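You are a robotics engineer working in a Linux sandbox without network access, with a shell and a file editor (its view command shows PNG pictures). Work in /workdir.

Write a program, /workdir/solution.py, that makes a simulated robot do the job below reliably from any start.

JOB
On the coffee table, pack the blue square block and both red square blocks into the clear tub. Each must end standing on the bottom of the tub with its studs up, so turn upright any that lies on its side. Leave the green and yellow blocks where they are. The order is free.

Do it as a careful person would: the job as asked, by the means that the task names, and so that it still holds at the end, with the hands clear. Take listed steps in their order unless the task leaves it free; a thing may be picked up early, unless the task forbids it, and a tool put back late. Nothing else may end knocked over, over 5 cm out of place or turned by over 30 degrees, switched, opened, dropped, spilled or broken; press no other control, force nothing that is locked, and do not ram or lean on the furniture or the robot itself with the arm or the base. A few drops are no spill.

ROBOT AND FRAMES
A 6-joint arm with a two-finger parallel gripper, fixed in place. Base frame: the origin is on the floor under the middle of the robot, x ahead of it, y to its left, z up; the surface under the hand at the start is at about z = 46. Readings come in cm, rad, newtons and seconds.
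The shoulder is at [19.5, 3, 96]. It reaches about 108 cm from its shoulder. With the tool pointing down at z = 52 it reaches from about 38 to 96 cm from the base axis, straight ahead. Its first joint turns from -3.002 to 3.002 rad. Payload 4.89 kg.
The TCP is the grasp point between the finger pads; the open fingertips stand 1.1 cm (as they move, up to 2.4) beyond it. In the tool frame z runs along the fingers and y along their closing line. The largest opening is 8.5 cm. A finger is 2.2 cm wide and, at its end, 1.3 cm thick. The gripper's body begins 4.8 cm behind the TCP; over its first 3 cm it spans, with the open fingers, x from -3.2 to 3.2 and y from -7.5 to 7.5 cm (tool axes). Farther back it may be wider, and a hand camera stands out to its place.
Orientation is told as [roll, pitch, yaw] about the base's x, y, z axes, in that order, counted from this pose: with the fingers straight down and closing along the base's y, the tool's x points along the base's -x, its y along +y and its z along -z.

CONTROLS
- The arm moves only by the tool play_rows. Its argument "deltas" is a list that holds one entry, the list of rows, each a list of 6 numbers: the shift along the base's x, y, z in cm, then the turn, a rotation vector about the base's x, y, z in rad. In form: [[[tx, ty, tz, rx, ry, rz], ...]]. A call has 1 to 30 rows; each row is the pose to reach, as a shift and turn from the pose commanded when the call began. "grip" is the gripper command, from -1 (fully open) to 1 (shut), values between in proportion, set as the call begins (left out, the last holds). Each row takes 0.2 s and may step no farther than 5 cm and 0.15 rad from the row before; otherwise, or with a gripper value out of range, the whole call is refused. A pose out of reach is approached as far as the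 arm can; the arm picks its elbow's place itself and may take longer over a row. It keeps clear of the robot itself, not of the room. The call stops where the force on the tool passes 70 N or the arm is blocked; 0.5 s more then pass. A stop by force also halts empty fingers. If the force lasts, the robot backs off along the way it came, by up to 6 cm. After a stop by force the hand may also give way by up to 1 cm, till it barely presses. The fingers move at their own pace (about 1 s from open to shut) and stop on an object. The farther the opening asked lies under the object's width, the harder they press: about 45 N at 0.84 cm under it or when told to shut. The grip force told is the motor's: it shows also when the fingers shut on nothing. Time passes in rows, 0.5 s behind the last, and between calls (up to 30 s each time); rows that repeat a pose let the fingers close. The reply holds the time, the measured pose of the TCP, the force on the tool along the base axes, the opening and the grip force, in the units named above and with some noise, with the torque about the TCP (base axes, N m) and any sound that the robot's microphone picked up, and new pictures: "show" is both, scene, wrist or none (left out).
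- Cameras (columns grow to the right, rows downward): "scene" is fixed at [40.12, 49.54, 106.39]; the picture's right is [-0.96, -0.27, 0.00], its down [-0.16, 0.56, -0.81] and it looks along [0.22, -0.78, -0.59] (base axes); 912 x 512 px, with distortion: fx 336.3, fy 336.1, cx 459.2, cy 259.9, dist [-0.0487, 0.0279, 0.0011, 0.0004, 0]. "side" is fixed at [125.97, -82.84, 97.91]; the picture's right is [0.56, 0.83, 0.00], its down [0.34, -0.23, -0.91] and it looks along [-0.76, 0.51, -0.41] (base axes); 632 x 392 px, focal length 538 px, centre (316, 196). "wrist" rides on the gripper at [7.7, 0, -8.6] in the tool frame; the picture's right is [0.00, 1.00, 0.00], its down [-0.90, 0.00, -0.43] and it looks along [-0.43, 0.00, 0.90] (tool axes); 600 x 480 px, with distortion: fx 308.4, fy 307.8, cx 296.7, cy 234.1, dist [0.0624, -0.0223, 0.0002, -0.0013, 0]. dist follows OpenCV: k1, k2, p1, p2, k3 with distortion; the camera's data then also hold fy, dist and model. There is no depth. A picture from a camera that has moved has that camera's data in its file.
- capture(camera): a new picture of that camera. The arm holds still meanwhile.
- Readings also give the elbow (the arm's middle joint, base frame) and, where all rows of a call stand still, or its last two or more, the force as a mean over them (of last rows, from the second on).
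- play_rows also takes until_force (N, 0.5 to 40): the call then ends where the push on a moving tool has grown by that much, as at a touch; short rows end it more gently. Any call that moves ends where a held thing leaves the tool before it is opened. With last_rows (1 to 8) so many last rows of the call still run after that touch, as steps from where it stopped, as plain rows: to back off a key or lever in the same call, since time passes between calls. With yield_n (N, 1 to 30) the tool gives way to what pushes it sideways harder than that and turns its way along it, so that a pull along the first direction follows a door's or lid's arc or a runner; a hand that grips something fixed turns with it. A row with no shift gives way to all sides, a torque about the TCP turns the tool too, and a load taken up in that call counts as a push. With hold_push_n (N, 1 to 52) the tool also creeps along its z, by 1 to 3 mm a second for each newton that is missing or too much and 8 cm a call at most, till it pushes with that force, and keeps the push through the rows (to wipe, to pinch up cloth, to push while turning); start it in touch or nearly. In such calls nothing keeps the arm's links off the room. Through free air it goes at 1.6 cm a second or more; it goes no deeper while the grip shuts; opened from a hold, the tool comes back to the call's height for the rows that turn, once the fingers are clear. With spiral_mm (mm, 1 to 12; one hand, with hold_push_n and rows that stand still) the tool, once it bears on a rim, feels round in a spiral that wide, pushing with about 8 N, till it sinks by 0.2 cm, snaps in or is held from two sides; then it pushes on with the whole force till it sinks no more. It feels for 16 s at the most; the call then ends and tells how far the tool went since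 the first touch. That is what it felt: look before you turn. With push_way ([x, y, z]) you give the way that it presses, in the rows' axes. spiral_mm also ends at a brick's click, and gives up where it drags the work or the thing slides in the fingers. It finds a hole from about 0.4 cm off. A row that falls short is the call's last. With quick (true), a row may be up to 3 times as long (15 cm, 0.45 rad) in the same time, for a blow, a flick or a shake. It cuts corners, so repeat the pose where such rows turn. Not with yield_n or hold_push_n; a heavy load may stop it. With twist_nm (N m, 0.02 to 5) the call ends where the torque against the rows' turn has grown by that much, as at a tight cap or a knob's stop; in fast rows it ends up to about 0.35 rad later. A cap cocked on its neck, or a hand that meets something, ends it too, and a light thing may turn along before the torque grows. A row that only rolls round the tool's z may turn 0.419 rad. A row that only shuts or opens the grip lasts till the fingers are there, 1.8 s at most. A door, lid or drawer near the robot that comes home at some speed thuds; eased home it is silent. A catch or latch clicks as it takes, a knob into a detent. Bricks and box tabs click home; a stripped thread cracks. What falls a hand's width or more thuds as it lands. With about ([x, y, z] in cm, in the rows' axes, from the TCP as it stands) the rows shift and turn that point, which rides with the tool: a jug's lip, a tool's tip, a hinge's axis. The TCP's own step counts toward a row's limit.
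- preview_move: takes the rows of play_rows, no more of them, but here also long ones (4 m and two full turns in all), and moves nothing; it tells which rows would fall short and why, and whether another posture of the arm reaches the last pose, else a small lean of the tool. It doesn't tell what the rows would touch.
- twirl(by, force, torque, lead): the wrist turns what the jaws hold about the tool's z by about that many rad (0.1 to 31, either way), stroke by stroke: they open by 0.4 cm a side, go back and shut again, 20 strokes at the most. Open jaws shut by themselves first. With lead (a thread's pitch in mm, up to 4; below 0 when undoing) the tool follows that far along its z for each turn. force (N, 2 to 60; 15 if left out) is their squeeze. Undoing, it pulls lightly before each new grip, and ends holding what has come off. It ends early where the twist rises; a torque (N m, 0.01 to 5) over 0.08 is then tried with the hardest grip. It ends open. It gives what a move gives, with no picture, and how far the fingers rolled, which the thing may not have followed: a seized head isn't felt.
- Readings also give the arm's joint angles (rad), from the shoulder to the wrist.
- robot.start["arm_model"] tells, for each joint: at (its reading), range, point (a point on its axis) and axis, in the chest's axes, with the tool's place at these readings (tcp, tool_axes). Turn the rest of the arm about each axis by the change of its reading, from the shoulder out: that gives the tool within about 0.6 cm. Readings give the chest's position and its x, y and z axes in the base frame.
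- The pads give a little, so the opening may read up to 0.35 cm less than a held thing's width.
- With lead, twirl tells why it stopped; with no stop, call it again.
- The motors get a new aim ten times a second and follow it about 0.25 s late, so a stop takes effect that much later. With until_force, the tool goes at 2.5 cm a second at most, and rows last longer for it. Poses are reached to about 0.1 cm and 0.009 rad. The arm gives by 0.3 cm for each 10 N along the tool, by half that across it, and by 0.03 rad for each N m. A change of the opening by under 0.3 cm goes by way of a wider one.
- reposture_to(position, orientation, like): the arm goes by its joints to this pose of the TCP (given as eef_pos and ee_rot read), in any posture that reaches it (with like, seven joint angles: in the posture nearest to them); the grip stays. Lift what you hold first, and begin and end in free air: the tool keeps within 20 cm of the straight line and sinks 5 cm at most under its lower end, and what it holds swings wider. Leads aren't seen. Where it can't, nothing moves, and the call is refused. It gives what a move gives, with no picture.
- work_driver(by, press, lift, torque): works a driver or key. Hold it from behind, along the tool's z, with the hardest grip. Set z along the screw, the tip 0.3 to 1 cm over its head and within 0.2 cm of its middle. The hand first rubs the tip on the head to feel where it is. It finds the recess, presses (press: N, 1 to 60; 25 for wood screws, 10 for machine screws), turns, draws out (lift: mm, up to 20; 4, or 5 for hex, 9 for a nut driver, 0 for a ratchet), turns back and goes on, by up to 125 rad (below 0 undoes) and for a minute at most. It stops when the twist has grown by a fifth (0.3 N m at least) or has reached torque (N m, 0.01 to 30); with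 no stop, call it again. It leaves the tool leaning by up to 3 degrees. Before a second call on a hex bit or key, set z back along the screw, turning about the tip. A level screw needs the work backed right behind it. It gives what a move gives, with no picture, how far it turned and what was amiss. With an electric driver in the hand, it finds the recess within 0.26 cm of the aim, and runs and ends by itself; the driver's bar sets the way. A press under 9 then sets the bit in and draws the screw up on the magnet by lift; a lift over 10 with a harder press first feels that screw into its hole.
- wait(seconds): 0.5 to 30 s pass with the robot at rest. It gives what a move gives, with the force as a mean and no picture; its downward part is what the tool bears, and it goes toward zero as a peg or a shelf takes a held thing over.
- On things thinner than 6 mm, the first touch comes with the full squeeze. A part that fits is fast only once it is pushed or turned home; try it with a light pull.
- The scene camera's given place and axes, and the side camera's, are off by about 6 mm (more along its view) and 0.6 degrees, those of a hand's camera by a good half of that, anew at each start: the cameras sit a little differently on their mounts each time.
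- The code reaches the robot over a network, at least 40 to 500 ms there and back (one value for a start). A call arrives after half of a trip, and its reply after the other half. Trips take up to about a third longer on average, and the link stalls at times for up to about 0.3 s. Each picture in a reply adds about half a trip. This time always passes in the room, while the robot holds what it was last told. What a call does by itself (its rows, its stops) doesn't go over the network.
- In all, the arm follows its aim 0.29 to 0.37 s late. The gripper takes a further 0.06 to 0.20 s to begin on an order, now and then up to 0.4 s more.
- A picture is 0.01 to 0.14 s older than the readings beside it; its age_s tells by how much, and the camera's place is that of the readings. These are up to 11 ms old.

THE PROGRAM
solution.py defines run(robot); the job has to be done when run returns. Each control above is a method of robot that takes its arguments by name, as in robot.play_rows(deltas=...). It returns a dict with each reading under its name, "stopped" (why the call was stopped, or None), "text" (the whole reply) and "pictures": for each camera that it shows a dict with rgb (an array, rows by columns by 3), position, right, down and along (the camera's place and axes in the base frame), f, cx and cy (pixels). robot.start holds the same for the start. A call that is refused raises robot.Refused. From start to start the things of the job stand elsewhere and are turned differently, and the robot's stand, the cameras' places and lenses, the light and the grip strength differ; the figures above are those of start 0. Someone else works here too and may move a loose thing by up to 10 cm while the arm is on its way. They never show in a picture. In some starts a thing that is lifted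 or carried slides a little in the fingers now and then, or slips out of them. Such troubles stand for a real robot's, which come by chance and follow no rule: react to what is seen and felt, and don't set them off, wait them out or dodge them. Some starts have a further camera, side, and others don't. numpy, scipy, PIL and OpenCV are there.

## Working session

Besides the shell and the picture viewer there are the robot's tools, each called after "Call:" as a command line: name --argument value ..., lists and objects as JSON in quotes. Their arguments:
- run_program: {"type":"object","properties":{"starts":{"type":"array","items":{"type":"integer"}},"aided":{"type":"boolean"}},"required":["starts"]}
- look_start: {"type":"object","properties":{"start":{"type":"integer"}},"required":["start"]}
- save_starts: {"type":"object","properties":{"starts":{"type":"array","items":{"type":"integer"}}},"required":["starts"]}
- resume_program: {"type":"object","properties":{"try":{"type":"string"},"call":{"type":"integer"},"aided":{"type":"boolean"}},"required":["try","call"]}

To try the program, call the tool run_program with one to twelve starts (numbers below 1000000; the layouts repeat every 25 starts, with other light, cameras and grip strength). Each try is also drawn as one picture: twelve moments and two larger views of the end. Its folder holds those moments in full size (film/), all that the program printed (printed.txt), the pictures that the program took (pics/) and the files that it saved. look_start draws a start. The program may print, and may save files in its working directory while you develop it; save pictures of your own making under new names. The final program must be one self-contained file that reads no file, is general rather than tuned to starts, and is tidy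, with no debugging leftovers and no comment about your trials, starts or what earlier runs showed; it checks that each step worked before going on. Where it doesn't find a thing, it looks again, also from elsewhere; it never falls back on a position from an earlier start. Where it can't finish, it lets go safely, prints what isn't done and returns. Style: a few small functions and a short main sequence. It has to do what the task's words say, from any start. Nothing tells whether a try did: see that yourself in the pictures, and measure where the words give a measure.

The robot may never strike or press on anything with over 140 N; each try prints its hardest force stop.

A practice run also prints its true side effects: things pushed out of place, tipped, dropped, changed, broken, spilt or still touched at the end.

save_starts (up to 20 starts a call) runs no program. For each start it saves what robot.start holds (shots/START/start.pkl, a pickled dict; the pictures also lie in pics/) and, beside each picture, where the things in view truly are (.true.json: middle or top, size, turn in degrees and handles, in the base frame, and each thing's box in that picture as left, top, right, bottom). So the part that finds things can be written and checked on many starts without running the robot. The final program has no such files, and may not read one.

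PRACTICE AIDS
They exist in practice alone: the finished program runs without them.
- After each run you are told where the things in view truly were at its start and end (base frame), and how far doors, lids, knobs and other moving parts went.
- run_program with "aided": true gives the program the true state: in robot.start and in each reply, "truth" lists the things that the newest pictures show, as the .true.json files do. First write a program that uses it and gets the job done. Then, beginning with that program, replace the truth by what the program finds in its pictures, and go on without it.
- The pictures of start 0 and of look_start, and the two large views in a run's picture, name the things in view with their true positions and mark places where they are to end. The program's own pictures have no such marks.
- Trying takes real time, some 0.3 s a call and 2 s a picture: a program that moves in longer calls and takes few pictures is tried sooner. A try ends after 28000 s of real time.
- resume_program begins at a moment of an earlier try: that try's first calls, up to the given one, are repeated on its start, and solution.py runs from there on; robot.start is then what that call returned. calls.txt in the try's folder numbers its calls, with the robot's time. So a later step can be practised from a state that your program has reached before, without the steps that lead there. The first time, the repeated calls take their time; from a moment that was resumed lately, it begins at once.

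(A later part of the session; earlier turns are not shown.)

View /workdir/pics/m1.png

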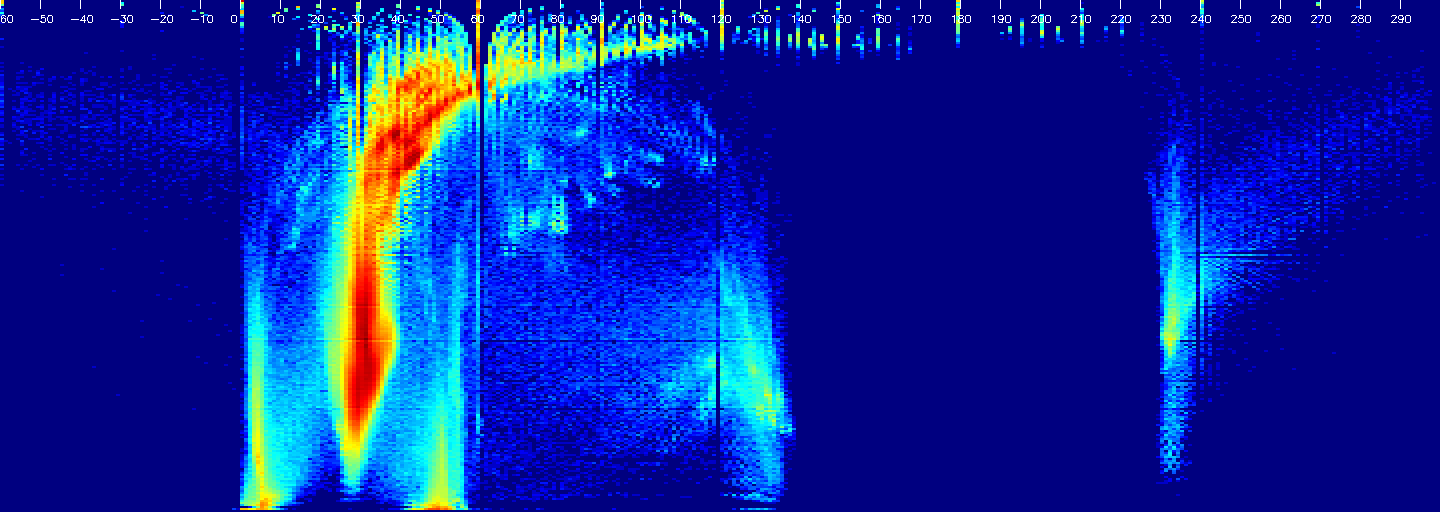

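```bash
cd /workdir; cat > dev/main.py <<'EOF'
"""Pack the blue and the two red square blocks into the clear tub, studs up.

The hand camera finds the tub and the blocks by fitting their known shapes to views from
several sides. A lying block is gripped with the hand leaning one way and set down with the
hand leaning the other way, which stands it up. Where reach or room forbids that, it is first
laid in the tub and turned there. Lengths are in cm; poses are 4x4 matrices in the base frame.
"""
from collections import namedtuple
from itertools import product

import cv2
import numpy as np
from scipy.optimize import minimize
from scipy.spatial.transform import Rotation

X, Y, Z = np.eye(3)
TABLE, TUB_FLOOR, TRAVEL = 46.0, 46.4, 70.0
BACKGROUND, RED, BLUE, GREEN, YELLOW, HIDDEN = range(6)
WANTED = {BLUE: 1, RED: 2}
NAMES = {BLUE: "blue", RED: "red"}
OPEN, SHUT = -1, 1
ROUNDS = 16

# A block's frame lies in its middle, with z towards the studs.
HALF = np.array([3.3, 3.3, 2.9])
BODY_TOP = 1.1
# The tub's pale outlines (rim, edge of the floor, rib): half width, half length, corner, height.
TUB_LINES = [(21.0, 27.0, 3.5, 59.7), (18.1, 24.0, 2.0, 46.6), (13.1, 18.0, 3.0, 46.6)]
# Boxes round the open hand in the tool frame: fingers, knuckles, palm, body, camera, plug.
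HAND = np.array([[(-1.1, -5.55, -2.7), (1.1, 5.55, 1.5)], [(-2.0, -7.7, -10.3), (2.0, 7.7, -2.9)],
                 [(-3.2, -3.9, -8.0), (3.2, 3.9, -4.8)], [(-3.9, -3.9, -16.0), (3.9, 3.9, -8.0)],
                 [(3.5, -2.2, -13.3), (9.5, 2.2, -8.9)], [(-5.9, -2.0, -12.8), (-3.5, 2.0, -8.8)]])
LINK_RADIUS = 5.0
FINGERS_DOWN = np.diag([-1.0, 1.0, -1.0])

Block = namedtuple("Block", "colour pose match")


class Setback(Exception):
    """A step did not work out; the scene has to be looked at afresh."""


# ---------------------------------------------------------------- geometry

def turn(axis, angle):
    return cv2.Rodrigues(np.asarray(axis, float) * angle)[0]


def make_pose(axes, place):
    pose = np.eye(4)
    pose[:3, :3], pose[:3, 3] = axes, place
    return pose


def at_height(pose, z):
    return make_pose(pose[:3, :3], (*pose[:2, 3], z))


def to_world(pose, points):
    return points @ pose[:3, :3].T + pose[:3, 3]


def to_local(pose, points):
    return (points - pose[:3, 3]) @ pose[:3, :3]


def gap(a, b):
    """Distance and angle between two poses."""
    cosine = (np.trace(a[:3, :3].T @ b[:3, :3]) - 1) / 2
    return np.linalg.norm(a[:3, 3] - b[:3, 3]), np.arccos(np.clip(cosine, -1, 1))


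def grid(*axes):
    return np.stack(np.meshgrid(*axes, indexing="ij"), -1)


def corners(low, high):
    return np.array(list(product(*zip(low, high))))


def box_distance(points, low, high):
    """Least distance from a box to the points; negative where one lies inside."""
    out = np.maximum(low - points, points - high)
    return (np.linalg.norm(np.maximum(out, 0), axis=1) + np.minimum(out.max(1), 0)).min()


def outline(half_x, half_y, corner, z):
    """Points about 1 cm apart along a rounded rectangle."""
    angle = np.linspace(0, 2 * np.pi, 41) + 1e-6
    rays = np.c_[np.cos(angle), np.sin(angle)]
    ring = corner * rays + np.sign(rays) * (half_x - corner, half_y - corner)
    length = np.r_[0, np.cumsum(np.linalg.norm(np.diff(ring, axis=0), axis=1))]
    along = np.arange(0, length[-1])
    return np.c_[np.interp(along, length, ring[:, 0]), np.interp(along, length, ring[:, 1]),
                 np.full(len(along), z)]


def block_parts():
    """The convex parts of a square block: its body and four studs."""
    angle = np.arange(12) * np.pi / 6
    stud = np.vstack([np.c_[r * np.cos(angle), r * np.sin(angle), np.full(12, z)]
                      for r, z in ((1.4, BODY_TOP), (1.4, 2.4), (1.0, HALF[2]))])
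    body = corners(-HALF, (*HALF[:2], BODY_TOP))
    return [body] + [stud + (x, y, 0) for x, y in product((-1.65, 1.65), repeat=2)]


PARTS = block_parts()
OUTLINES = [outline(*line) for line in TUB_LINES]


def resting(up, x, y, yaw, floor):
    """Pose of a block that rests with its own axis `up` pointing up."""
    across = np.roll(up, 1)
    axes = turn(Z, yaw) @ np.array([across, np.cross(up, across), up])
    return make_pose(axes, (x, y, floor + HALF @ np.abs(up)))


def upper_axis(pose):
    """The block's own axis that points most nearly up."""
    k = np.argmax(np.abs(pose[2, :3]))
    return np.eye(3)[k] * np.sign(pose[2, k])


def turns_left(up):
    """Quarter turns that it takes to bring the studs up."""
    return int(round(1 - up[2]))


# ---------------------------------------------------------------- the arm

class Arm:
    """Kinematics and straight moves of the six-joint arm."""

    def __init__(self, robot):
        self.robot, self.reading = robot, robot.start
        model = robot.start["arm_model"]
        points, pitch_axis = np.array(model["point"]), np.array(model["axis"][1])
        tcp, fingers = np.array(model["tcp"]), np.array(model["tool_axes"][2])
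        self.base = points[0] + robot.start["chest position"]
        self.upper, self.fore = (np.linalg.norm(np.cross(points[b] - points[a], pitch_axis))
                                 for a, b in ((1, 3), (3, 4)))
        self.offset = (points[5] - points[0]) @ pitch_axis
        self.hand = (tcp - points[5]) @ fingers
        self.link = np.linalg.norm(tcp - self.hand * fingers - points[5])
        self.limits = np.delete(model["range"], 2, 0) + (0.08, -0.08)
        self.limits[2, 0] += 0.12

    @property
    def pose(self):
        axes = Rotation.from_euler("xyz", self.reading["ee_rot"]).as_matrix() @ FINGERS_DOWN
        return make_pose(axes, self.reading["eef_pos"])

    def bearing(self, point):
        return np.arctan2(point[1] - self.base[1], point[0] - self.base[0])

    def solve(self, pose):
        """Joint angles for a pose and the arm's outer links as segments; None out of reach."""
        fingers = pose[:3, 2]
        wrist = pose[:3, 3] - self.hand * fingers
        radius = np.hypot(*(wrist - self.base)[:2])
        if radius < 2 * self.offset:
            return None
        q1 = self.bearing(wrist) - np.arcsin(self.offset / radius)
        ahead, left = np.array([np.cos(q1), np.sin(q1), 0]), np.array([-np.sin(q1), np.cos(q1), 0])
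        pitch = np.arctan2(-fingers @ ahead, -fingers[2])
        link = ahead * np.cos(pitch) - Z * np.sin(pitch)
        knee = wrist - self.link * link
        out, rise = (knee - self.base) @ ahead, knee[2] - self.base[2]
        bend = (out**2 + rise**2 - self.upper**2 - self.fore**2) / (2 * self.upper * self.fore)
        if abs(bend) > 1:
            return None
        q3 = np.arccos(bend)
        q2 = np.arctan2(out, rise) - np.arctan2(self.fore * np.sin(q3), self.upper + self.fore * bend)
        q6 = np.arctan2(pose[:3, 1] @ link, -pose[:3, 0] @ link)
        joints = np.array([q1, q2, q3, q2 + q3 - pitch, np.arccos(fingers @ left), q6])
        elbow = self.base + self.upper * (ahead * np.sin(q2) + Z * np.cos(q2))
        forearm = knee - self.offset * left
        return joints, [(wrist - 3 * fingers, wrist + 9 * fingers), (knee - 3 * link, wrist),
                        (forearm - 2 * left, knee), (elbow, forearm)]

    def reaches(self, pose):
        found = self.solve(pose)
        return found is not None and np.all(np.clip(found[0], *self.limits.T) == found[0])

    @staticmethod
    def axes_at(q):
        return (turn(Z, q[0]) @ turn(Y, q[1] + q[2] - q[3]) @ turn(X, np.pi / 2 - q[4])
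                @ turn(Z, -q[5]) @ FINGERS_DOWN)

    def line(self, start, goal, step):
        """Poses along a straight line, the hand turning the way its joints allow."""
        ends = [self.solve(start), self.solve(goal)]
        if None in ends:
            raise Setback("a move is out of reach")
        first, change = ends[0][0], ends[1][0] - ends[0][0]

        def poses(count):
            return [make_pose(self.axes_at(first + t * change),
                              start[:3, 3] + t * (goal[:3, 3] - start[:3, 3]))
                    for t in np.linspace(0, 1, count + 1)]

        coarse = poses(10)
        sizes = np.max([gap(a, b) for a, b in zip(coarse, coarse[1:])], axis=0)
        return poses(int(10 * max(sizes / (step, 0.13))) + 1)[1:]

    @staticmethod
    def rows(start, poses):
        return [[[*map(float, p[:3, 3] - start[:3, 3]),
                  *map(float, Rotation.from_matrix(p[:3, :3] @ start[:3, :3].T).as_rotvec())]
                 for p in poses]]

    def can_follow(self, *goals):
        """Whether the arm can pass through these poses in turn, clear of itself."""
        if not all(map(self.reaches, goals)):
            return False
        stops = [self.pose, *goals]
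        path = [p for a, b in zip(stops, stops[1:]) for p in self.line(a, b, 4.0)]
        if any(self.solve(p) is None for p in path):
            return False
        samples = path[::-(len(path) // 30 + 1)][::-1]
        return "would fall short" not in self.robot.preview_move(deltas=self.rows(self.pose, samples))

    def move(self, goal, step=4.0, show="none", **options):
        """Go to a pose and come to rest there; returns why the move was stopped, if it was."""
        start = self.pose
        path = self.line(start, goal, step) + [goal] * 2
        while path:
            part, path = path[:22], path[22:]
            self.reading = self.robot.play_rows(deltas=self.rows(start, part),
                                                show="none" if path else show, **options)
            if self.reading["stopped"]:
                return self.reading["stopped"]
            start = part[-1]
        return None

    def go(self, goal, step=4.0, **options):
        """A move through free air, which nothing should stop."""
        stopped = self.move(goal, step, **options)
        if stopped or gap(self.pose, goal)[0] > 1.5:
            raise Setback(f"a move ended early ({stopped})")

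    def rise(self):
        if self.pose[2, 3] < TRAVEL - 1:
            self.go(at_height(self.pose, TRAVEL), step=2.5)

    def grip(self, command):
        self.reading = self.robot.play_rows(deltas=[[[0.0] * 6] * 3], grip=command)
        self.reading = self.robot.wait(seconds=0.8)
        return self.reading["width"]

    def look(self, goal, **options):
        self.go(goal, show="wrist", **options)
        return View(self.reading["pictures"]["wrist"], self.pose, self.reading["width"])


# ---------------------------------------------------------------- seeing

class View:
    """A picture of the hand camera, with every pixel classed by its colour."""

    def __init__(self, picture, tool, width):
        self.place = np.array(picture["position"], float)
        lens = np.array([[picture["f"], 0, picture["cx"]],
                         [0, picture.get("fy", picture["f"]), picture["cy"]], [0, 0, 1]])
        self.matrix = lens @ np.array([picture[k] for k in ("right", "down", "along")])
        self.focal = picture["f"]
        dist = np.array(picture.get("dist", np.zeros(5)), float)
        rgb = cv2.GaussianBlur(cv2.undistort(picture["rgb"], lens, dist), (0, 0), 0.7)
        valid = cv2.undistort(np.full(rgb.shape[:2], 255, np.uint8), lens, dist) > 250
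        self.labels = np.where(valid, BACKGROUND, HIDDEN).astype(np.uint8)
        fingers = [corners((-1.4, side * (width / 2 - 0.3), -4), (1.4, side * (width / 2 + 1.8), 2.4 - width / 9))
                   for side in (-1, 1)]
        for part in (*fingers, corners(*HAND[1])):
            self.draw(self.labels, self.pixels(to_world(tool, part)), HIDDEN)
        self.lines = self.pale_lines(rgb) * (self.labels != HIDDEN)
        self.class_colours(rgb)

    @staticmethod
    def pale_lines(rgb):
        pale = rgb.min(2).astype(np.float32)
        ground = cv2.morphologyEx(pale, cv2.MORPH_OPEN, np.ones((19, 19)))
        return np.clip((pale - ground - 8) / (0.3 * ground + 15), 0, 1)

    def class_colours(self, rgb):
        hue, saturation, value = cv2.split(cv2.cvtColor(rgb.astype(np.float32) / 255, cv2.COLOR_RGB2HSV))
        for colour, low, high, least in ((RED, -25, 15, 0.25), (BLUE, 205, 300, 0.22),
                                         (GREEN, 80, 170, 0.4), (YELLOW, 43, 65, 0.58)):
            mask = ((hue - low) % 360 < high - low) & (saturation > least) & (saturation * value > 0.05)
            mask = cv2.morphologyEx(mask.astype(np.uint8), cv2.MORPH_OPEN, np.ones((3, 3)))
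            contours, nesting = cv2.findContours(mask, cv2.RETR_CCOMP, cv2.CHAIN_APPROX_SIMPLE)
            for k, contour in enumerate(contours):
                if nesting[0, k, 3] >= 0 and cv2.contourArea(contour) < 400:
                    cv2.drawContours(mask, contours, k, 1, -1)
            self.labels[mask > 0] = colour

    def pixels(self, points):
        rays = (points - self.place) @ self.matrix.T
        return np.clip(rays[..., :2] / np.maximum(rays[..., 2:], 0.1), -3000, 3000)

    @staticmethod
    def draw(image, pixels, value):
        cv2.fillConvexPoly(image, cv2.convexHull(np.round(pixels * 16).astype(np.int32)), value, shift=4)

    def sample(self, image, points, outside):
        u, v = np.moveaxis(np.round(self.pixels(points)).astype(int), -1, 0)
        rows, columns = image.shape
        inside = (u >= 0) & (u < columns) & (v >= 0) & (v < rows)
        return np.where(inside, image[v.clip(0, rows - 1), u.clip(0, columns - 1)], outside)

    def labels_at(self, points):
        return self.sample(self.labels, points, HIDDEN)

    def cover(self, pose):
        """How many pixels of each class lie within the outline of a block at this pose."""
        parts = [self.pixels(to_world(pose, part)) for part in PARTS]
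        every = np.vstack(parts)
        low = np.maximum(every.min(0), 0).astype(int)
        window = self.labels[low[1]:max(int(every[:, 1].max()) + 2, 0), low[0]:max(int(every[:, 0].max()) + 2, 0)]
        mask = np.zeros(window.shape, np.uint8)
        if mask.size:
            for part in parts:
                self.draw(mask, part - low, 1)
        return np.bincount(window[mask > 0], minlength=HIDDEN + 1)


def refine(score, start, steps):
    """Climb from `start` to the nearest peak of `score`."""
    start, steps = np.array(start, float), np.array(steps, float)
    simplex = np.vstack([np.zeros(len(steps)), np.eye(len(steps))])
    best = minimize(lambda d: -score(start + d * steps), simplex[0], method="Nelder-Mead",
                    options={"initial_simplex": simplex, "xatol": 0.04, "fatol": np.inf})
    return start + best.x * steps, -best.fun


def agreement(views, colour, near):
    """A score for block poses: the area that has the block's colour less the area that hasn't."""
    scales = [(np.linalg.norm(near - v.place) / v.focal) ** 2 for v in views]

    def score(pose):
        counts = sum(scale * view.cover(pose) for scale, view in zip(scales, views))
        return (counts[colour] - counts[BACKGROUND]) / len(views)
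    return score


def match(views, colour, pose):
    """The share of the block's visible outline that has its colour."""
    counts = sum(view.cover(pose) for view in views)
    return counts[colour] / (counts[colour] + counts[BACKGROUND] + 1)


def fit_block(views, colour, x, y, floor):
    """The resting pose near (x, y) that explains the views best."""
    score = agreement(views, colour, np.array([x, y, floor]))
    fits = []
    for up, span in ((Z, np.pi / 2), (-Z, np.pi / 2), (X, 2 * np.pi)):
        def rate(p):
            return score(resting(up, *p, floor))
        (cx, cy, _), _ = refine(rate, (x, y, 0), (1.0, 1.0, 0.4))
        yaws = sorted(np.arange(0, span - 0.01, np.pi / 12), key=lambda yaw: -rate((cx, cy, yaw)))
        for yaw in yaws[:len(yaws) // 6]:
            place, value = refine(rate, (cx, cy, yaw), (0.5, 0.5, 0.15))
            fits.append((value, resting(up, *place, floor)))
    fits.sort(key=lambda fit: -fit[0])
    pose = fits[0][1]
    print("   fit", NAMES[colour], pose[:3, 3].round(2), pose[:3, 2].round(2), round(match(views, colour, pose), 3), [(turns_left(upper_axis(p)), round(float(v), 1)) for v, p in fits])  # DEBUG
    return Block(colour, pose, match(views, colour, pose))


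def block_sites(views, colour, cells):
    """Places among the cells where the views agree on a block of this colour, best first."""
    core = corners((-1.5, -1.5, TABLE + 1.5), (1.5, 1.5, TABLE + 4.3))
    labels = np.array([view.labels_at(cells[:, None] + core) for view in views])
    hits, misses = (labels == colour).mean(2), (labels == BACKGROUND).mean(2)
    votes = hits.sum(0) - 2 * misses.sum(0)
    votes[((hits > 0.6).sum(0) < 2) | (misses.max(0) > 0.5)] = 0
    while votes.max() > 1:
        close = np.linalg.norm(cells - cells[votes.argmax()], axis=1)
        yield cells[(close < 3) & (votes >= votes.max() - 0.2)].mean(0)
        votes[close < 5.5] = 0


def find_tub(views, known):
    """The tub's pose by its pale outlines; a known pose is kept unless another fits better."""
    xs, ys = np.arange(-10.0, 131), np.arange(-110.0, 111)
    maps = []
    for line in OUTLINES:
        points = grid(xs, ys, line[:1, 2])[:, :, 0]
        maps.append(sum(v.sample(cv2.dilate(v.lines, np.ones((7, 7))), points, 0) for v in views))
    best = (-1, None)
    for yaw in np.radians(np.arange(0, 180, 3)):
        total = 0
        for line, evidence in zip(OUTLINES, maps):
            stencil = np.zeros((71, 71), np.float32)
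            stencil[tuple(np.round(line @ turn(Z, yaw).T + 35).astype(int).T[:2])] = 1
            total = total + cv2.filter2D(evidence.astype(np.float32), -1, stencil, borderType=cv2.BORDER_CONSTANT)
        i, j = np.unravel_index(total.argmax(), total.shape)
        best = max(best, (total[i, j], (xs[i], ys[j], yaw)))
    points, soft = np.vstack(OUTLINES), [cv2.GaussianBlur(v.lines, (0, 0), 2.5) for v in views]

    def placed(p):
        return make_pose(turn(Z, p[2]), (p[0], p[1], 0))

    def rate(pose):
        return sum(v.sample(image, to_world(pose, points), 0).sum() for v, image in zip(views, soft))

    place, value = refine(lambda p: rate(placed(p)), best[1], (0.7, 0.7, 0.03))
    seen = sum((v.labels_at(to_world(placed(place), points)) == BACKGROUND).sum() for v in views)
    print("   tub", place[:2].round(2), round(np.degrees(place[2]), 1), round(value), seen, known is not None and round(rate(known)))  # DEBUG
    if seen < 200 or value < 0.2 * seen or (known is not None and rate(known) > 0.7 * value):
        return known
    return placed(place)


def find_clutter(views, centre):
    """Points of the space near `centre` that green and yellow things may fill."""
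    span = np.arange(-24, 24.1, 0.6)
    points = grid(centre[0] + span, centre[1] + span, np.arange(TABLE + 1, TABLE + 11.1))
    labels = np.array([view.labels_at(points) for view in views])
    shown = np.maximum((labels == GREEN).sum(0), (labels == YELLOW).sum(0))
    filled = (shown >= 2) & (labels != BACKGROUND).all(0) & (shown >= (labels != HIDDEN).sum(0) - 1)
    filled &= np.cumsum(filled, 2) >= np.arange(points.shape[2]) - 1
    return points[filled]


class Scene:
    """What is known of the tub and the wanted blocks."""

    def __init__(self):
        self.tub, self.blocks = None, []

    def in_tub(self, points):
        inside = np.abs(to_local(self.tub, points))[..., :2] < TUB_LINES[1][:2]
        return inside.all(-1)

    def floor(self, point):
        return TUB_FLOOR if self.tub is not None and self.in_tub(point) else TABLE

    def packed(self, block):
        return self.in_tub(block.pose[:3, 3]) and block.pose[2, 2] > 0.99

    def update(self, views, centre, radius):
        """Replace what is known within `radius` of `centre` by what the views show."""
        self.tub = find_tub(views, self.tub)
        span = np.arange(-radius, radius + 0.1)
        cells = grid(span, span, [0]).reshape(-1, 3)
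        cells = cells[np.linalg.norm(cells, axis=1) <= radius] + (*centre[:2], 0)
        blocks = []
        for colour, count in WANTED.items():
            fits = [fit_block(views, colour, *site[:2], self.floor(site))
                    for site, _ in zip(block_sites(views, colour, cells), range(count + 3))]
            fresh = sorted((b for b in fits if b.match > 0.85), key=lambda b: -b.match)
            older = [b for b in self.blocks
                     if b.colour == colour and np.linalg.norm(b.pose[:2, 3] - centre[:2]) > radius]
            kept = []
            for block in fresh + older:
                if all(gap(block.pose, other.pose)[0] > 4.5 for other in kept):
                    kept.append(block)
            blocks += kept[:count]
        self.blocks = blocks

    def forget(self, block):
        self.blocks = [b for b in self.blocks if b is not block]

    def obstacles(self, but=None):
        """Points on the tub's walls and on all wanted blocks but one."""
        rim, foot = np.array(TUB_LINES[:2]) + [(0.7, 0.7, 0, 0.6), (0, 0, 0, 0)]
        rings = [outline(*(foot + t * (rim - foot - (1.5, 1.5, 0, 0))))[::2] for t in np.linspace(0, 1, 6)]
        rings += [outline(*rim[:3], z)[::2] for z in np.linspace(foot[3], rim[3], 4)]
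        solid = grid(*(np.linspace(-h, h, 5) for h in HALF)).reshape(-1, 3)
        return np.vstack([to_world(self.tub, np.vstack(rings))]
                         + [to_world(b.pose, solid) for b in self.blocks if b is not but])


def viewpoint(target, heading, height, slant):
    """Hand pose whose camera faces along `heading` and sees the target `slant` off the vertical."""
    axes = turn(Z, heading) @ turn(Y, np.radians(12) - slant) @ FINGERS_DOWN
    camera = target + height * (Z - np.tan(slant) * turn(Z, heading) @ X)
    return make_pose(axes, camera - axes @ (7.7, 0, -8.6))


def look_around(arm, target, height):
    """Views of a place from four sides, as slanted as the arm's reach allows."""
    arm.rise()
    sides = np.radians([-135, -45, 45, 135]) * (1 if arm.reading["joint angles"][-1] > 0 else -1)
    views = []
    for side in sides:
        options = (viewpoint(target, arm.bearing(target) - 0.2 + side, height, np.radians(slant))
                   for slant in (34, 26, 18, 10, 2, -6))
        pose = next((p for p in options if arm.can_follow(p)), None)
        if pose is not None:
            views.append(arm.look(pose))
    if len(views) < 2:
        raise Setback("a place cannot be seen from two sides")
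    return views


def survey(arm, scene, attempt):
    """Look over all that the arm can reach, from other places at each attempt."""
    arm.rise()
    arm.go(at_height(arm.pose, max(arm.pose[2, 3], 85)))
    shift = (0, 14, -14)[attempt % 3]
    stations = [(70, bearing) for bearing in (-48, -16, 16, 48)] + [(44, bearing) for bearing in (40, -5, -50)]
    views = []
    for radius, bearing in stations:
        axes = turn(Z, np.radians(bearing + shift))
        pose = make_pose(axes @ FINGERS_DOWN, (*(arm.base + radius * axes @ X)[:2], 100))
        if arm.can_follow(pose):
            views.append(arm.look(pose))
    scene.update(views, arm.base, 105)


# ---------------------------------------------------------------- planning

def clearance(arm, tool, obstacles):
    """Room round the open hand and the arm at this pose, all the way up from it."""
    if not (arm.reaches(tool) and arm.reaches(at_height(tool, TRAVEL))):
        return -np.inf
    lowest = [tool[2, 3] + np.minimum(low * tool[2, :3], high * tool[2, :3]).sum() - TUB_FLOOR
              for low, high in HAND]
    if lowest[0] < 0.1:
        return -np.inf
    local = to_local(tool, obstacles)
    local = local[np.argsort(np.linalg.norm(local + 7 * Z, axis=1))[:1500]]
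    room = lowest[1:] + [box_distance(local, low, high) for low, high in HAND]
    tall = obstacles[obstacles[:, 2] > TABLE + 5]
    for a, b in arm.solve(tool)[1]:
        along = np.clip((tall - a) @ (b - a) / ((b - a) @ (b - a)), 0, 1)
        room.append(np.linalg.norm(tall - a - np.outer(along, b - a), axis=1).min() - LINK_RADIUS)
        room.append(min(a[2], b[2]) - TABLE - LINK_RADIUS)
    return min(room)


def grips(up, leans=(0, 15, 30, 38, 45, 52)):
    """Hand poses in a block's frame, each with the block's axis to set upward when placing."""
    level = [s * axis for axis in (X, Y, Z) if axis @ up == 0 for s in (1, -1)]
    for toward, lean, side in product(level, np.radians(leans), (1, -1)):
        if lean == 0 and side < 0:
            continue
        closing = side * np.cross(up, toward)
        back = np.cos(lean) * up + np.sin(lean) * toward
        middle = np.zeros(3) if closing[2] else (BODY_TOP - HALF[2]) / 2 * Z
        depth = max((PARTS[0] @ back).max() - 2.7, (np.vstack(PARTS) @ back).max() - 3.2)
        place = middle + back * max(depth - middle @ back, 0.3)
        grip = make_pose(np.c_[np.cross(back, closing), closing, -back], place)
        yield grip, up
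        if lean >= np.radians(30) and turns_left(toward) < turns_left(up):
            yield grip, toward


def can_turn(arm, pose, obstacles):
    """Whether a block at this pose leaves room for a grip that turns it."""
    up = upper_axis(pose)
    return any(clearance(arm, pose @ grip, obstacles) > 2
               for grip, goal in grips(up, (45,)) if turns_left(goal) < turns_left(up))


def placings(arm, scene, grip, up, obstacles, start):
    """Block poses in the tub that this grip can reach with room to spare, best first."""
    final, joints = turns_left(up) == 0, arm.solve(start)[0]
    rated = []
    for u, v, yaw in product((-9, 0, 9), (-15, -7.5, 0, 7.5, 15), np.radians(np.arange(0, 360, 22.5))):
        pose = scene.tub @ resting(up, u, v, yaw, TUB_FLOOR)
        room = clearance(arm, pose @ grip, obstacles)
        if room > 0.8:
            room = min(room, 4) + min(box_distance(to_local(pose, obstacles), -HALF, HALF) - 5, 0)
            effort = np.abs(arm.solve(pose @ grip)[0] - joints).max()
            rated.append((room - 0.3 * effort + (0.05 if final else -0.1) * np.hypot(u, v), pose))
    rated.sort(key=lambda option: -option[0])
    return (pose for value, pose in rated if value > -2 and (final or can_turn(arm, pose, obstacles)))


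def over_tub(arm, scene, tool):
    """The pose above the tub's middle that keeps the hand's attitude to the arm."""
    swing = turn(Z, arm.bearing(scene.tub[:3, 3]) - arm.bearing(tool[:3, 3]))
    return make_pose(swing @ tool[:3, :3], (*scene.tub[:2, 3], TRAVEL))


def choose_grip(arm, scene, block, clutter):
    """The grip with the most room that brings the block nearest to standing in the tub."""
    fixed = scene.obstacles(but=block)
    obstacles = np.vstack([fixed, clutter])
    rated = []
    for grip, up in grips(upper_axis(block.pose)):
        tool = block.pose @ grip
        room = clearance(arm, tool, obstacles)
        lean = max(np.arccos(-tool[2, 2]), np.arccos(-grip[:3, 2] @ up))
        awkward = 0.3 * lean + 0.3 * abs(grip[2, 1]) + 0.6 * max(-tool[2, 0], 0)
        if room > -1:
            rated.append((min(room, 1.8) - 0.9 * turns_left(up) - awkward
                          - 0.03 * abs(arm.solve(tool)[0][5]), grip, up, room))
    for value, grip, up, room in sorted(rated, key=lambda option: -option[0]):
        tool = block.pose @ grip
        hover, carry = at_height(tool, TRAVEL), over_tub(arm, scene, tool)
        if (arm.can_follow(hover, tool, hover, carry)
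                and next(placings(arm, scene, grip, up, fixed, carry), None) is not None):
            print("   grip", round(value, 2), "room", round(room, 2), "up", up, "lean", round(np.degrees(np.arccos(-tool[2, 2]))), "axial", grip[2, 1], "cam", round(tool[2, 0], 2), [(round(float(r[0]), 1), turns_left(r[2]), round(float(r[3]), 1)) for r in sorted(rated, key=lambda o: -o[0])[:8]])  # DEBUG
            return grip, up
    raise Setback(f"no grip reaches the {NAMES[block.colour]} block")


# ---------------------------------------------------------------- handling

def pick(arm, block, grip):
    """Grip the block, after a last look just above it, and lift it."""
    tool = block.pose @ grip
    arm.go(at_height(tool, TRAVEL))
    view = arm.look(at_height(tool, tool[2, 3] + 8), step=1.0, until_force=8)
    print("   last look", round(match([view], block.colour, block.pose), 3))  # DEBUG
    if match([view], block.colour, block.pose) < 0.85:
        raise Setback("the block is no longer where it was")
    arm.go(tool, step=0.5, until_force=5)
    width = arm.grip(SHUT)
    print("   width", width, arm.reading["ft_force"], arm.reading["grip_force"])  # DEBUG
    if abs(width - 2 * HALF @ np.abs(grip[:3, 1])) > 0.7:
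        raise Setback("the fingers did not close on the block's sides")
    arm.go(at_height(tool, tool[2, 3] + 2), step=0.7)
    arm.rise()


def held_grip(arm, view, colour, grip):
    """The grip as the view shows it now, since the block may slide between the fingers."""
    tool, held = arm.pose, np.linalg.inv(grip)

    def slid(p):
        return make_pose(turn(Y, p[3]) @ held[:3, :3], held[:3, 3] + p[:3])

    score = agreement([view], colour, tool[:3, 3])
    slide, _ = refine(lambda p: score(tool @ slid(p)), np.zeros(4), (0.5, 0.3, 0.5, 0.15))
    print("   held", slide.round(2), round(match([view], colour, tool @ slid(slide)), 3), arm.reading["width"])  # DEBUG
    if arm.reading["width"] < 2 or match([view], colour, tool @ slid(slide)) < 0.7:
        raise Setback("the block has left the fingers")
    return grip


def place(arm, scene, colour, grip, up):
    """Carry the held block over the tub, turn it, and set it down by touch."""
    view = arm.look(over_tub(arm, scene, arm.pose), step=3.0)
    scene.tub = find_tub([view], scene.tub)
    grip = held_grip(arm, view, colour, grip)
    options = placings(arm, scene, grip, up, scene.obstacles(), arm.pose)
    goal = next((p for p in options if arm.can_follow(at_height(p @ grip, TRAVEL), p @ grip)), None)
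    if goal is None:
        raise Setback("there is no room in the tub")
    tool = goal @ grip
    print("   goal", goal[:3, 3].round(1), goal[:3, 2].round(2), round(clearance(arm, tool, scene.obstacles()), 1))  # DEBUG
    arm.go(at_height(tool, TRAVEL), step=3.0)
    view = arm.look(at_height(tool, tool[2, 3] + 4), step=1.0, until_force=8)
    tool = goal @ held_grip(arm, view, colour, grip)
    stopped = arm.move(at_height(tool, tool[2, 3] - 1.0), step=0.2, until_force=3)
    print("   touch", stopped, round(arm.pose[2, 3] - tool[2, 3], 2), arm.reading["ft_force"])  # DEBUG
    arm.grip(OPEN)
    arm.go(at_height(arm.pose, arm.pose[2, 3] + 6), step=1.0)


def advance(arm, scene, block):
    """Bring one block a step nearer to standing in the tub."""
    site = block.pose[:3, 3]
    views = look_around(arm, site, 32)
    scene.update(views, site, 16)
    nearby = [b for b in scene.blocks if np.linalg.norm(b.pose[:3, 3] - site) < 16 and not scene.packed(b)]
    if not nearby:
        return
    block = min(nearby, key=lambda b: np.linalg.norm(b.pose[:3, 3] - site))
    if np.linalg.norm(block.pose[:3, 3] - site) > 3:
        return
    grip, up = choose_grip(arm, scene, block, find_clutter(views, site))
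    pick(arm, block, grip)
    scene.forget(block)
    place(arm, scene, block.colour, grip, up)
    middle = scene.tub[:3, 3] + TUB_FLOOR * Z
    scene.update(look_around(arm, middle, 46), middle, 27)


def let_go(arm):
    arm.grip(OPEN)
    arm.move(at_height(arm.pose, max(arm.pose[2, 3], TRAVEL)), step=2.0)


def run(robot):
    arm, scene = Arm(robot), Scene()
    total, surveys = sum(WANTED.values()), 0
    for _ in range(ROUNDS):
        try:
            if scene.tub is None or len(scene.blocks) < total:
                surveys += 1
                survey(arm, scene, surveys - 1)
            if scene.tub is None:
                continue
            todo = [b for b in scene.blocks if not scene.packed(b)]
            if todo:
                advance(arm, scene, min(todo, key=lambda b: (not scene.in_tub(b.pose[:3, 3]), -b.pose[2, 2])))
            elif len(scene.blocks) == total:
                print("All three blocks stand in the tub, studs up.")
                return
        except Setback as setback:
            print("Looking again:", setback)
            let_go(arm)
    print("Not done")
EOF
cat > dev/wrap.py <<'EOF'


# ======== development wrapper (logging only)
import pickle as _pk, time as _time
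_run = run
class _Log:
    def __init__(s, r): s.r, s.start, s.Refused, s.log, s.prev, s.n = r, r.start, r.Refused, [], {}, 0
    def __getattr__(s, name):
        f = getattr(s.r, name)
        def g(**k):
            out = f(**k)
            if name != "preview_move": s.n += 1
            if out.get("stopped"): print(f"      [{s.n}] stopped:", out["stopped"], out.get("eef_pos"), out.get("ft_force"))
            extra = [l for l in out["text"].split("\n") if any(w in l for w in ("sound", "heard", "thud", "short"))]
            if extra and name != "preview_move": print(f"      [{s.n}]", extra)
            if name == "preview_move" and "would fall short" in out: print("      preview:", out["text"][:150])
            if out.get("pictures"):
                o = {a: b for a, b in out.items() if a != "pictures"}
                p = dict(out["pictures"]["wrist"]); p["rgb"] = cv2.imencode(".png", p["rgb"])[1]
                o["pic"] = p; o["n"] = s.n; s.log.append(o)
            return out
        return g
def run(robot):
    r = _Log(robot); t0 = _time.time()
    global held_grip, pick
    _hg, _pick = held_grip, pick
    def near(arm, p):
        ts = [t for t in arm.reading.get("truth", []) if t["name"] == "square block"]
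        return min(ts, key=lambda t: np.linalg.norm(np.array(t["centre"]) - p)) if ts else None
    def hg(arm, view, colour, grip):
        e = arm.pose @ np.linalg.inv(grip); t = near(arm, e[:3, 3])
        if t: print(f"      [{r.n}] true slide", ((np.array(t["centre"]) - e[:3, 3]) @ arm.pose[:3, :3]).round(2), "tilt", t["tilt"], "expected", round(np.degrees(np.arccos(np.clip(e[2, 2], -1, 1)))))
        return _hg(arm, view, colour, grip)
    def pk(arm, block, *a):
        t = near(arm, block.pose[:3, 3])
        if t:
            k = 1 if abs(block.pose[2, 1]) < .5 else 0
            yaw = np.degrees(np.arctan2(block.pose[1, k], block.pose[0, k]))
            print(f"      [{r.n}] fit error", (block.pose[:3, 3] - t["centre"]).round(2), round((yaw - t["yaw"] + 45) % 90 - 45, 1), "tilt", t["tilt"])
        return _pick(arm, block, *a)
    held_grip, pick = hg, pk
    try: _run(r)
    finally:
        held_grip, pick = _hg, _pick
        _pk.dump(r.log, open("log.pkl", "wb")); print("real", round(_time.time() - t0), "cpu", round(_time.process_time()))
EOF
cat > dev/mk.sh <<'EOF'
#!/bin/bash
cd /workdir
if [ "$1" = final ]; then grep -v '# DEBUG$' dev/main.py > solution.py; else cat dev/main.py dev/wrap.py > solution.py; fi
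python3 -m py_compile solution.py
EOF
chmod +x dev/mk.sh; dev/mk.sh
cat > dev/t0.py <<'EOF'
import sys,pickle,time; sys.path.insert(0,'dev')
from main import *
s=pickle.load(open('shots/0/start.pkl','rb'))
class R: start=s
arm=Arm(R)
for q in np.random.uniform([-1,0,.5,1,1,-3],[1,1,2,2.5,2,3],(5,6)):
    A=arm.axes_at(q); p=make_pose(A,(60,0,70)); f=arm.solve(p)
    print(f and np.abs(arm.axes_at(f[0])-A).max())
log=pickle.load(open('runs/002_start0/log.pkl','rb'))
views=[]
for l in log[:3]:
    p=l['pictures']['wrist']; y=np.array(p['right']); z=-Z; A=np.c_[np.cross(y,z),y,z]
    views.append(View(p,make_pose(A,p['position']-A@(7.7,0,-8.6)),8.5))
t=time.time(); sc=Scene(); sc.update(views,arm.base,105); print(time.time()-t)
pal=np.array([[0,0,0],[0,0,255],[255,0,0],[0,255,0],[0,255,255],[90,90,90]],'u1')
cv2.imwrite('pics/m1.png',np.hstack([np.where((v.labels==0)[...,None],(v.lines*255).astype('u1')[...,None],pal[v.labels]) for v in views]))
R.preview_move=lambda **k:{}
for b in sc.blocks:
    t=time.time(); choose_grip(arm,sc,b,find_clutter(views,b.pose[:3,3])); print(time.time()-t)
EOF
python3 dev/t0.py
```

```text
2.220446049250313e-16
1.942890293094024e-16
2.3592239273284576e-16
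1.8041124150158794e-16
2.220446049250313e-16
   tub [ 46.34 -44.  ] 42.5 287 694 False
   fit blue [77.91 -9.39 49.3 ] [ 0.46 -0.89  0.  ] 0.839 [(1, 31.9), (1, 30.0), (1, 29.9), (0, 29.6), (1, 29.5), (2, 28.2)]
   fit red [ 90.05 -27.61  49.3 ] [0.53 0.85 0.  ] 0.905 [(1, 81.9), (1, 81.6), (1, 81.5), (1, 80.9), (0, 78.9), (2, 78.1)]
   fit red [68.13  8.43 48.9 ] [0. 0. 1.] 0.938 [(0, 56.5), (1, 54.4), (1, 54.4), (1, 53.4), (1, 52.8), (2, 52.7)]
2.9883310794830322
   grip 1.8 room 5.1 up [0. 0. 1.] lean 0 axial 0.0 cam 0.0 [(1.8, 0, 5.1), (1.8, 0, 5.1), (1.8, 0, 5.1), (1.7, 0, 5.0), (1.7, 0, 5.0), (1.7, 0, 5.0), (1.6, 0, 4.3), (1.6, 0, 2.8)]
1.087287425994873
   grip 0.86 room 4.02 up [1. 0. 0.] lean 0 axial 0.0 cam 0.0 [(0.9, 1, 4.0), (0.9, 1, 4.0), (0.8, 1, 3.5), (0.7, 1, 2.9), (0.7, 1, 2.8), (0.6, 1, 2.3), (0.6, 1, 3.5), (0.6, 1, 5.6)]
0.6673979759216309
```

View /workdir/pics/m1.png

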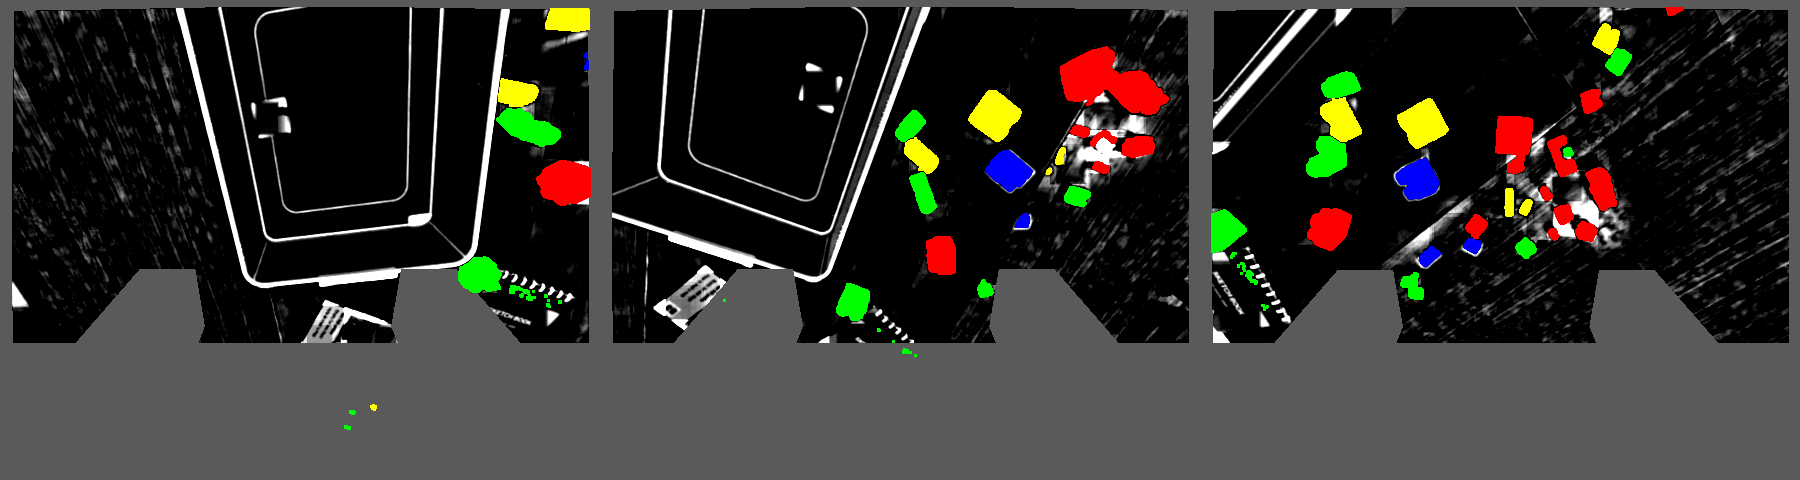

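```bash
cd /workdir; sed -i 's/if b.match > 0.85/if b.match > 0.75/; s/block.pose) < 0.85/block.pose) < 0.8/' dev/main.py; dev/mk.sh
```

```text
(no output)
```

Call:
run_program --starts '[0]' --aided true

```text
start 0: the program ran to its end; ended at 537 s after 228 calls; force stops 0; side effects: none; picture: runs/003_start0/film.png
truly, at the start (base frame, cm): square block middle [77.7, -9.5, 49.3], turned -152.0 degrees; tub top [46.1, -44.1, 46.4], turned -138.0 degrees; square block middle [89.9, -28.4, 49.3], turned 159.0 degrees; square block middle [67.9, 8.5, 48.9], turned 1.0 degrees; table tub middle [46.1, -44.1, 53.1], turned -138.0 degrees
truly, at the end (base frame, cm): square block middle [49.7, -61.0, 49.3], turned 155.0 degrees; tub top [46.1, -44.1, 46.4], turned -138.0 degrees; square block middle [29.6, -39.0, 49.3], turned 65.0 degrees; square block middle [48.0, -32.2, 49.3], turned -48.0 degrees; table tub middle [46.1, -44.1, 53.1], turned -138.0 degrees
truly, parts that move: grey notebook cover turns from 0 (shut) to 178 (open) degrees: -0 at the start, -0 to -0 on the way, -0 at the end
s far along as the tool got [46.73, -43.25, 50.26] [-0.3, 0.0, 0.5]
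   touch stopped in row 22: the force on the tool changed by as much as was asked; the commanded pose now lies on the row's line, as far along as the tool got -0.04 [-0.3, 0.0, 0.5]
   tub [ 46.09 -44.12] 42.6 824 1620 779
   fit blue [ 49.67 -60.74  49.3 ] [0. 0. 1.] 0.819 [(0, 50.5), (1, 48.3), (1, 48.2), (1, 47.3), (2, 47.3), (1, 47.2)]
   fit red [ 46.36 -43.97  49.7 ] [-0.37 -0.93  0.  ] 0.906 [(1, 52.7), (1, 52.7), (2, 48.9), (1, 48.3), (1, 48.3), (0, 42.5)]
   fit red [ 47.94 -32.4   49.3 ] [0. 0. 1.] 0.894 [(0, 58.0), (1, 54.6), (1, 54.4), (1, 53.6), (2, 51.7), (1, 51.0)]
   tub [ 46.09 -44.13] 42.7 605 1151 546
   fit blue [ 49.51 -60.79  49.3 ] [0. 0. 1.] 0.885 [(0, 57.1), (1, 51.9), (1, 51.1), (1, 51.0), (2, 50.8), (1, 50.8)]
   fit red [ 46.32 -43.98  49.7 ] [-0.39 -0.92  0.  ] 0.911 [(1, 56.0), (1, 56.0), (1, 51.1), (2, 51.1), (1, 51.0), (0, 44.1)]
   fit red [ 47.93 -32.46  49.3 ] [0. 0. 1.] 0.889 [(0, 62.1), (1, 58.7), (1, 58.7), (1, 57.6), (2, 55.1), (1, 54.1)]
   grip 1.55 room 3.42 up [0. 0. 1.] lean 45 axial 0.0 cam 0.71 [(1.5, 0, 3.4), (1.5, 0, 4.5), (1.5, 0, 4.9), (1.1, 0, 4.4), (1.1, 0, 4.1), (1.1, 0, 3.4), (0.9, 1, 4.0), (0.8, 1, 4.0)]
      [125] fit error [-0.08  0.02 -0.  ] 2.9 tilt 90
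   last look 0.942
   width 6.58 [0.1, -0.7, 0.6] 43.8
   tub [ 46.32 -44.29] 42.8 119 182 107
      [133] true slide [-0.03 -0.05  0.02] tilt 90 expected 90
   held [-0.66 -0.03 -0.08 -0.28] 0.998 6.58
   goal [ 29.6 -39.   49.3] [0. 0. 1.] 2.5
      [135] true slide [-0.04  0.01 -0.01] tilt 0 expected 0
   held [-0.69  0.    0.66 -0.09] 0.996 6.58
      [136] stopped: stopped in row 22: the force on the tool changed by as much as was asked; the commanded pose now lies on the row's line, as far along as the tool got [30.51, -39.37, 49.33] [-0.1, 0.4, 0.8]
   touch stopped in row 22: the force on the tool changed by as much as was asked; the commanded pose now lies on the row's line, as far along as the tool got -0.03 [-0.1, 0.4, 0.8]
   tub [ 46.09 -44.1 ] 42.6 839 1584 795
   fit blue [ 49.61 -60.74  49.3 ] [0. 0. 1.] 0.825 [(0, 51.2), (1, 48.8), (1, 48.8), (1, 47.7), (1, 47.4), (2, 47.3)]
   fit red [ 29.81 -39.08  49.3 ] [0. 0. 1.] 0.903 [(0, 62.5), (1, 57.6), (1, 57.5), (1, 57.4), (1, 55.9), (2, 55.1)]
   fit red [ 47.97 -32.34  49.3 ] [0. 0. 1.] 0.89 [(0, 57.6), (1, 53.6), (1, 53.6), (1, 53.3), (2, 51.9), (1, 51.4)]
All three blocks stand in the tub, studs up.
real 766 cpu 56
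```

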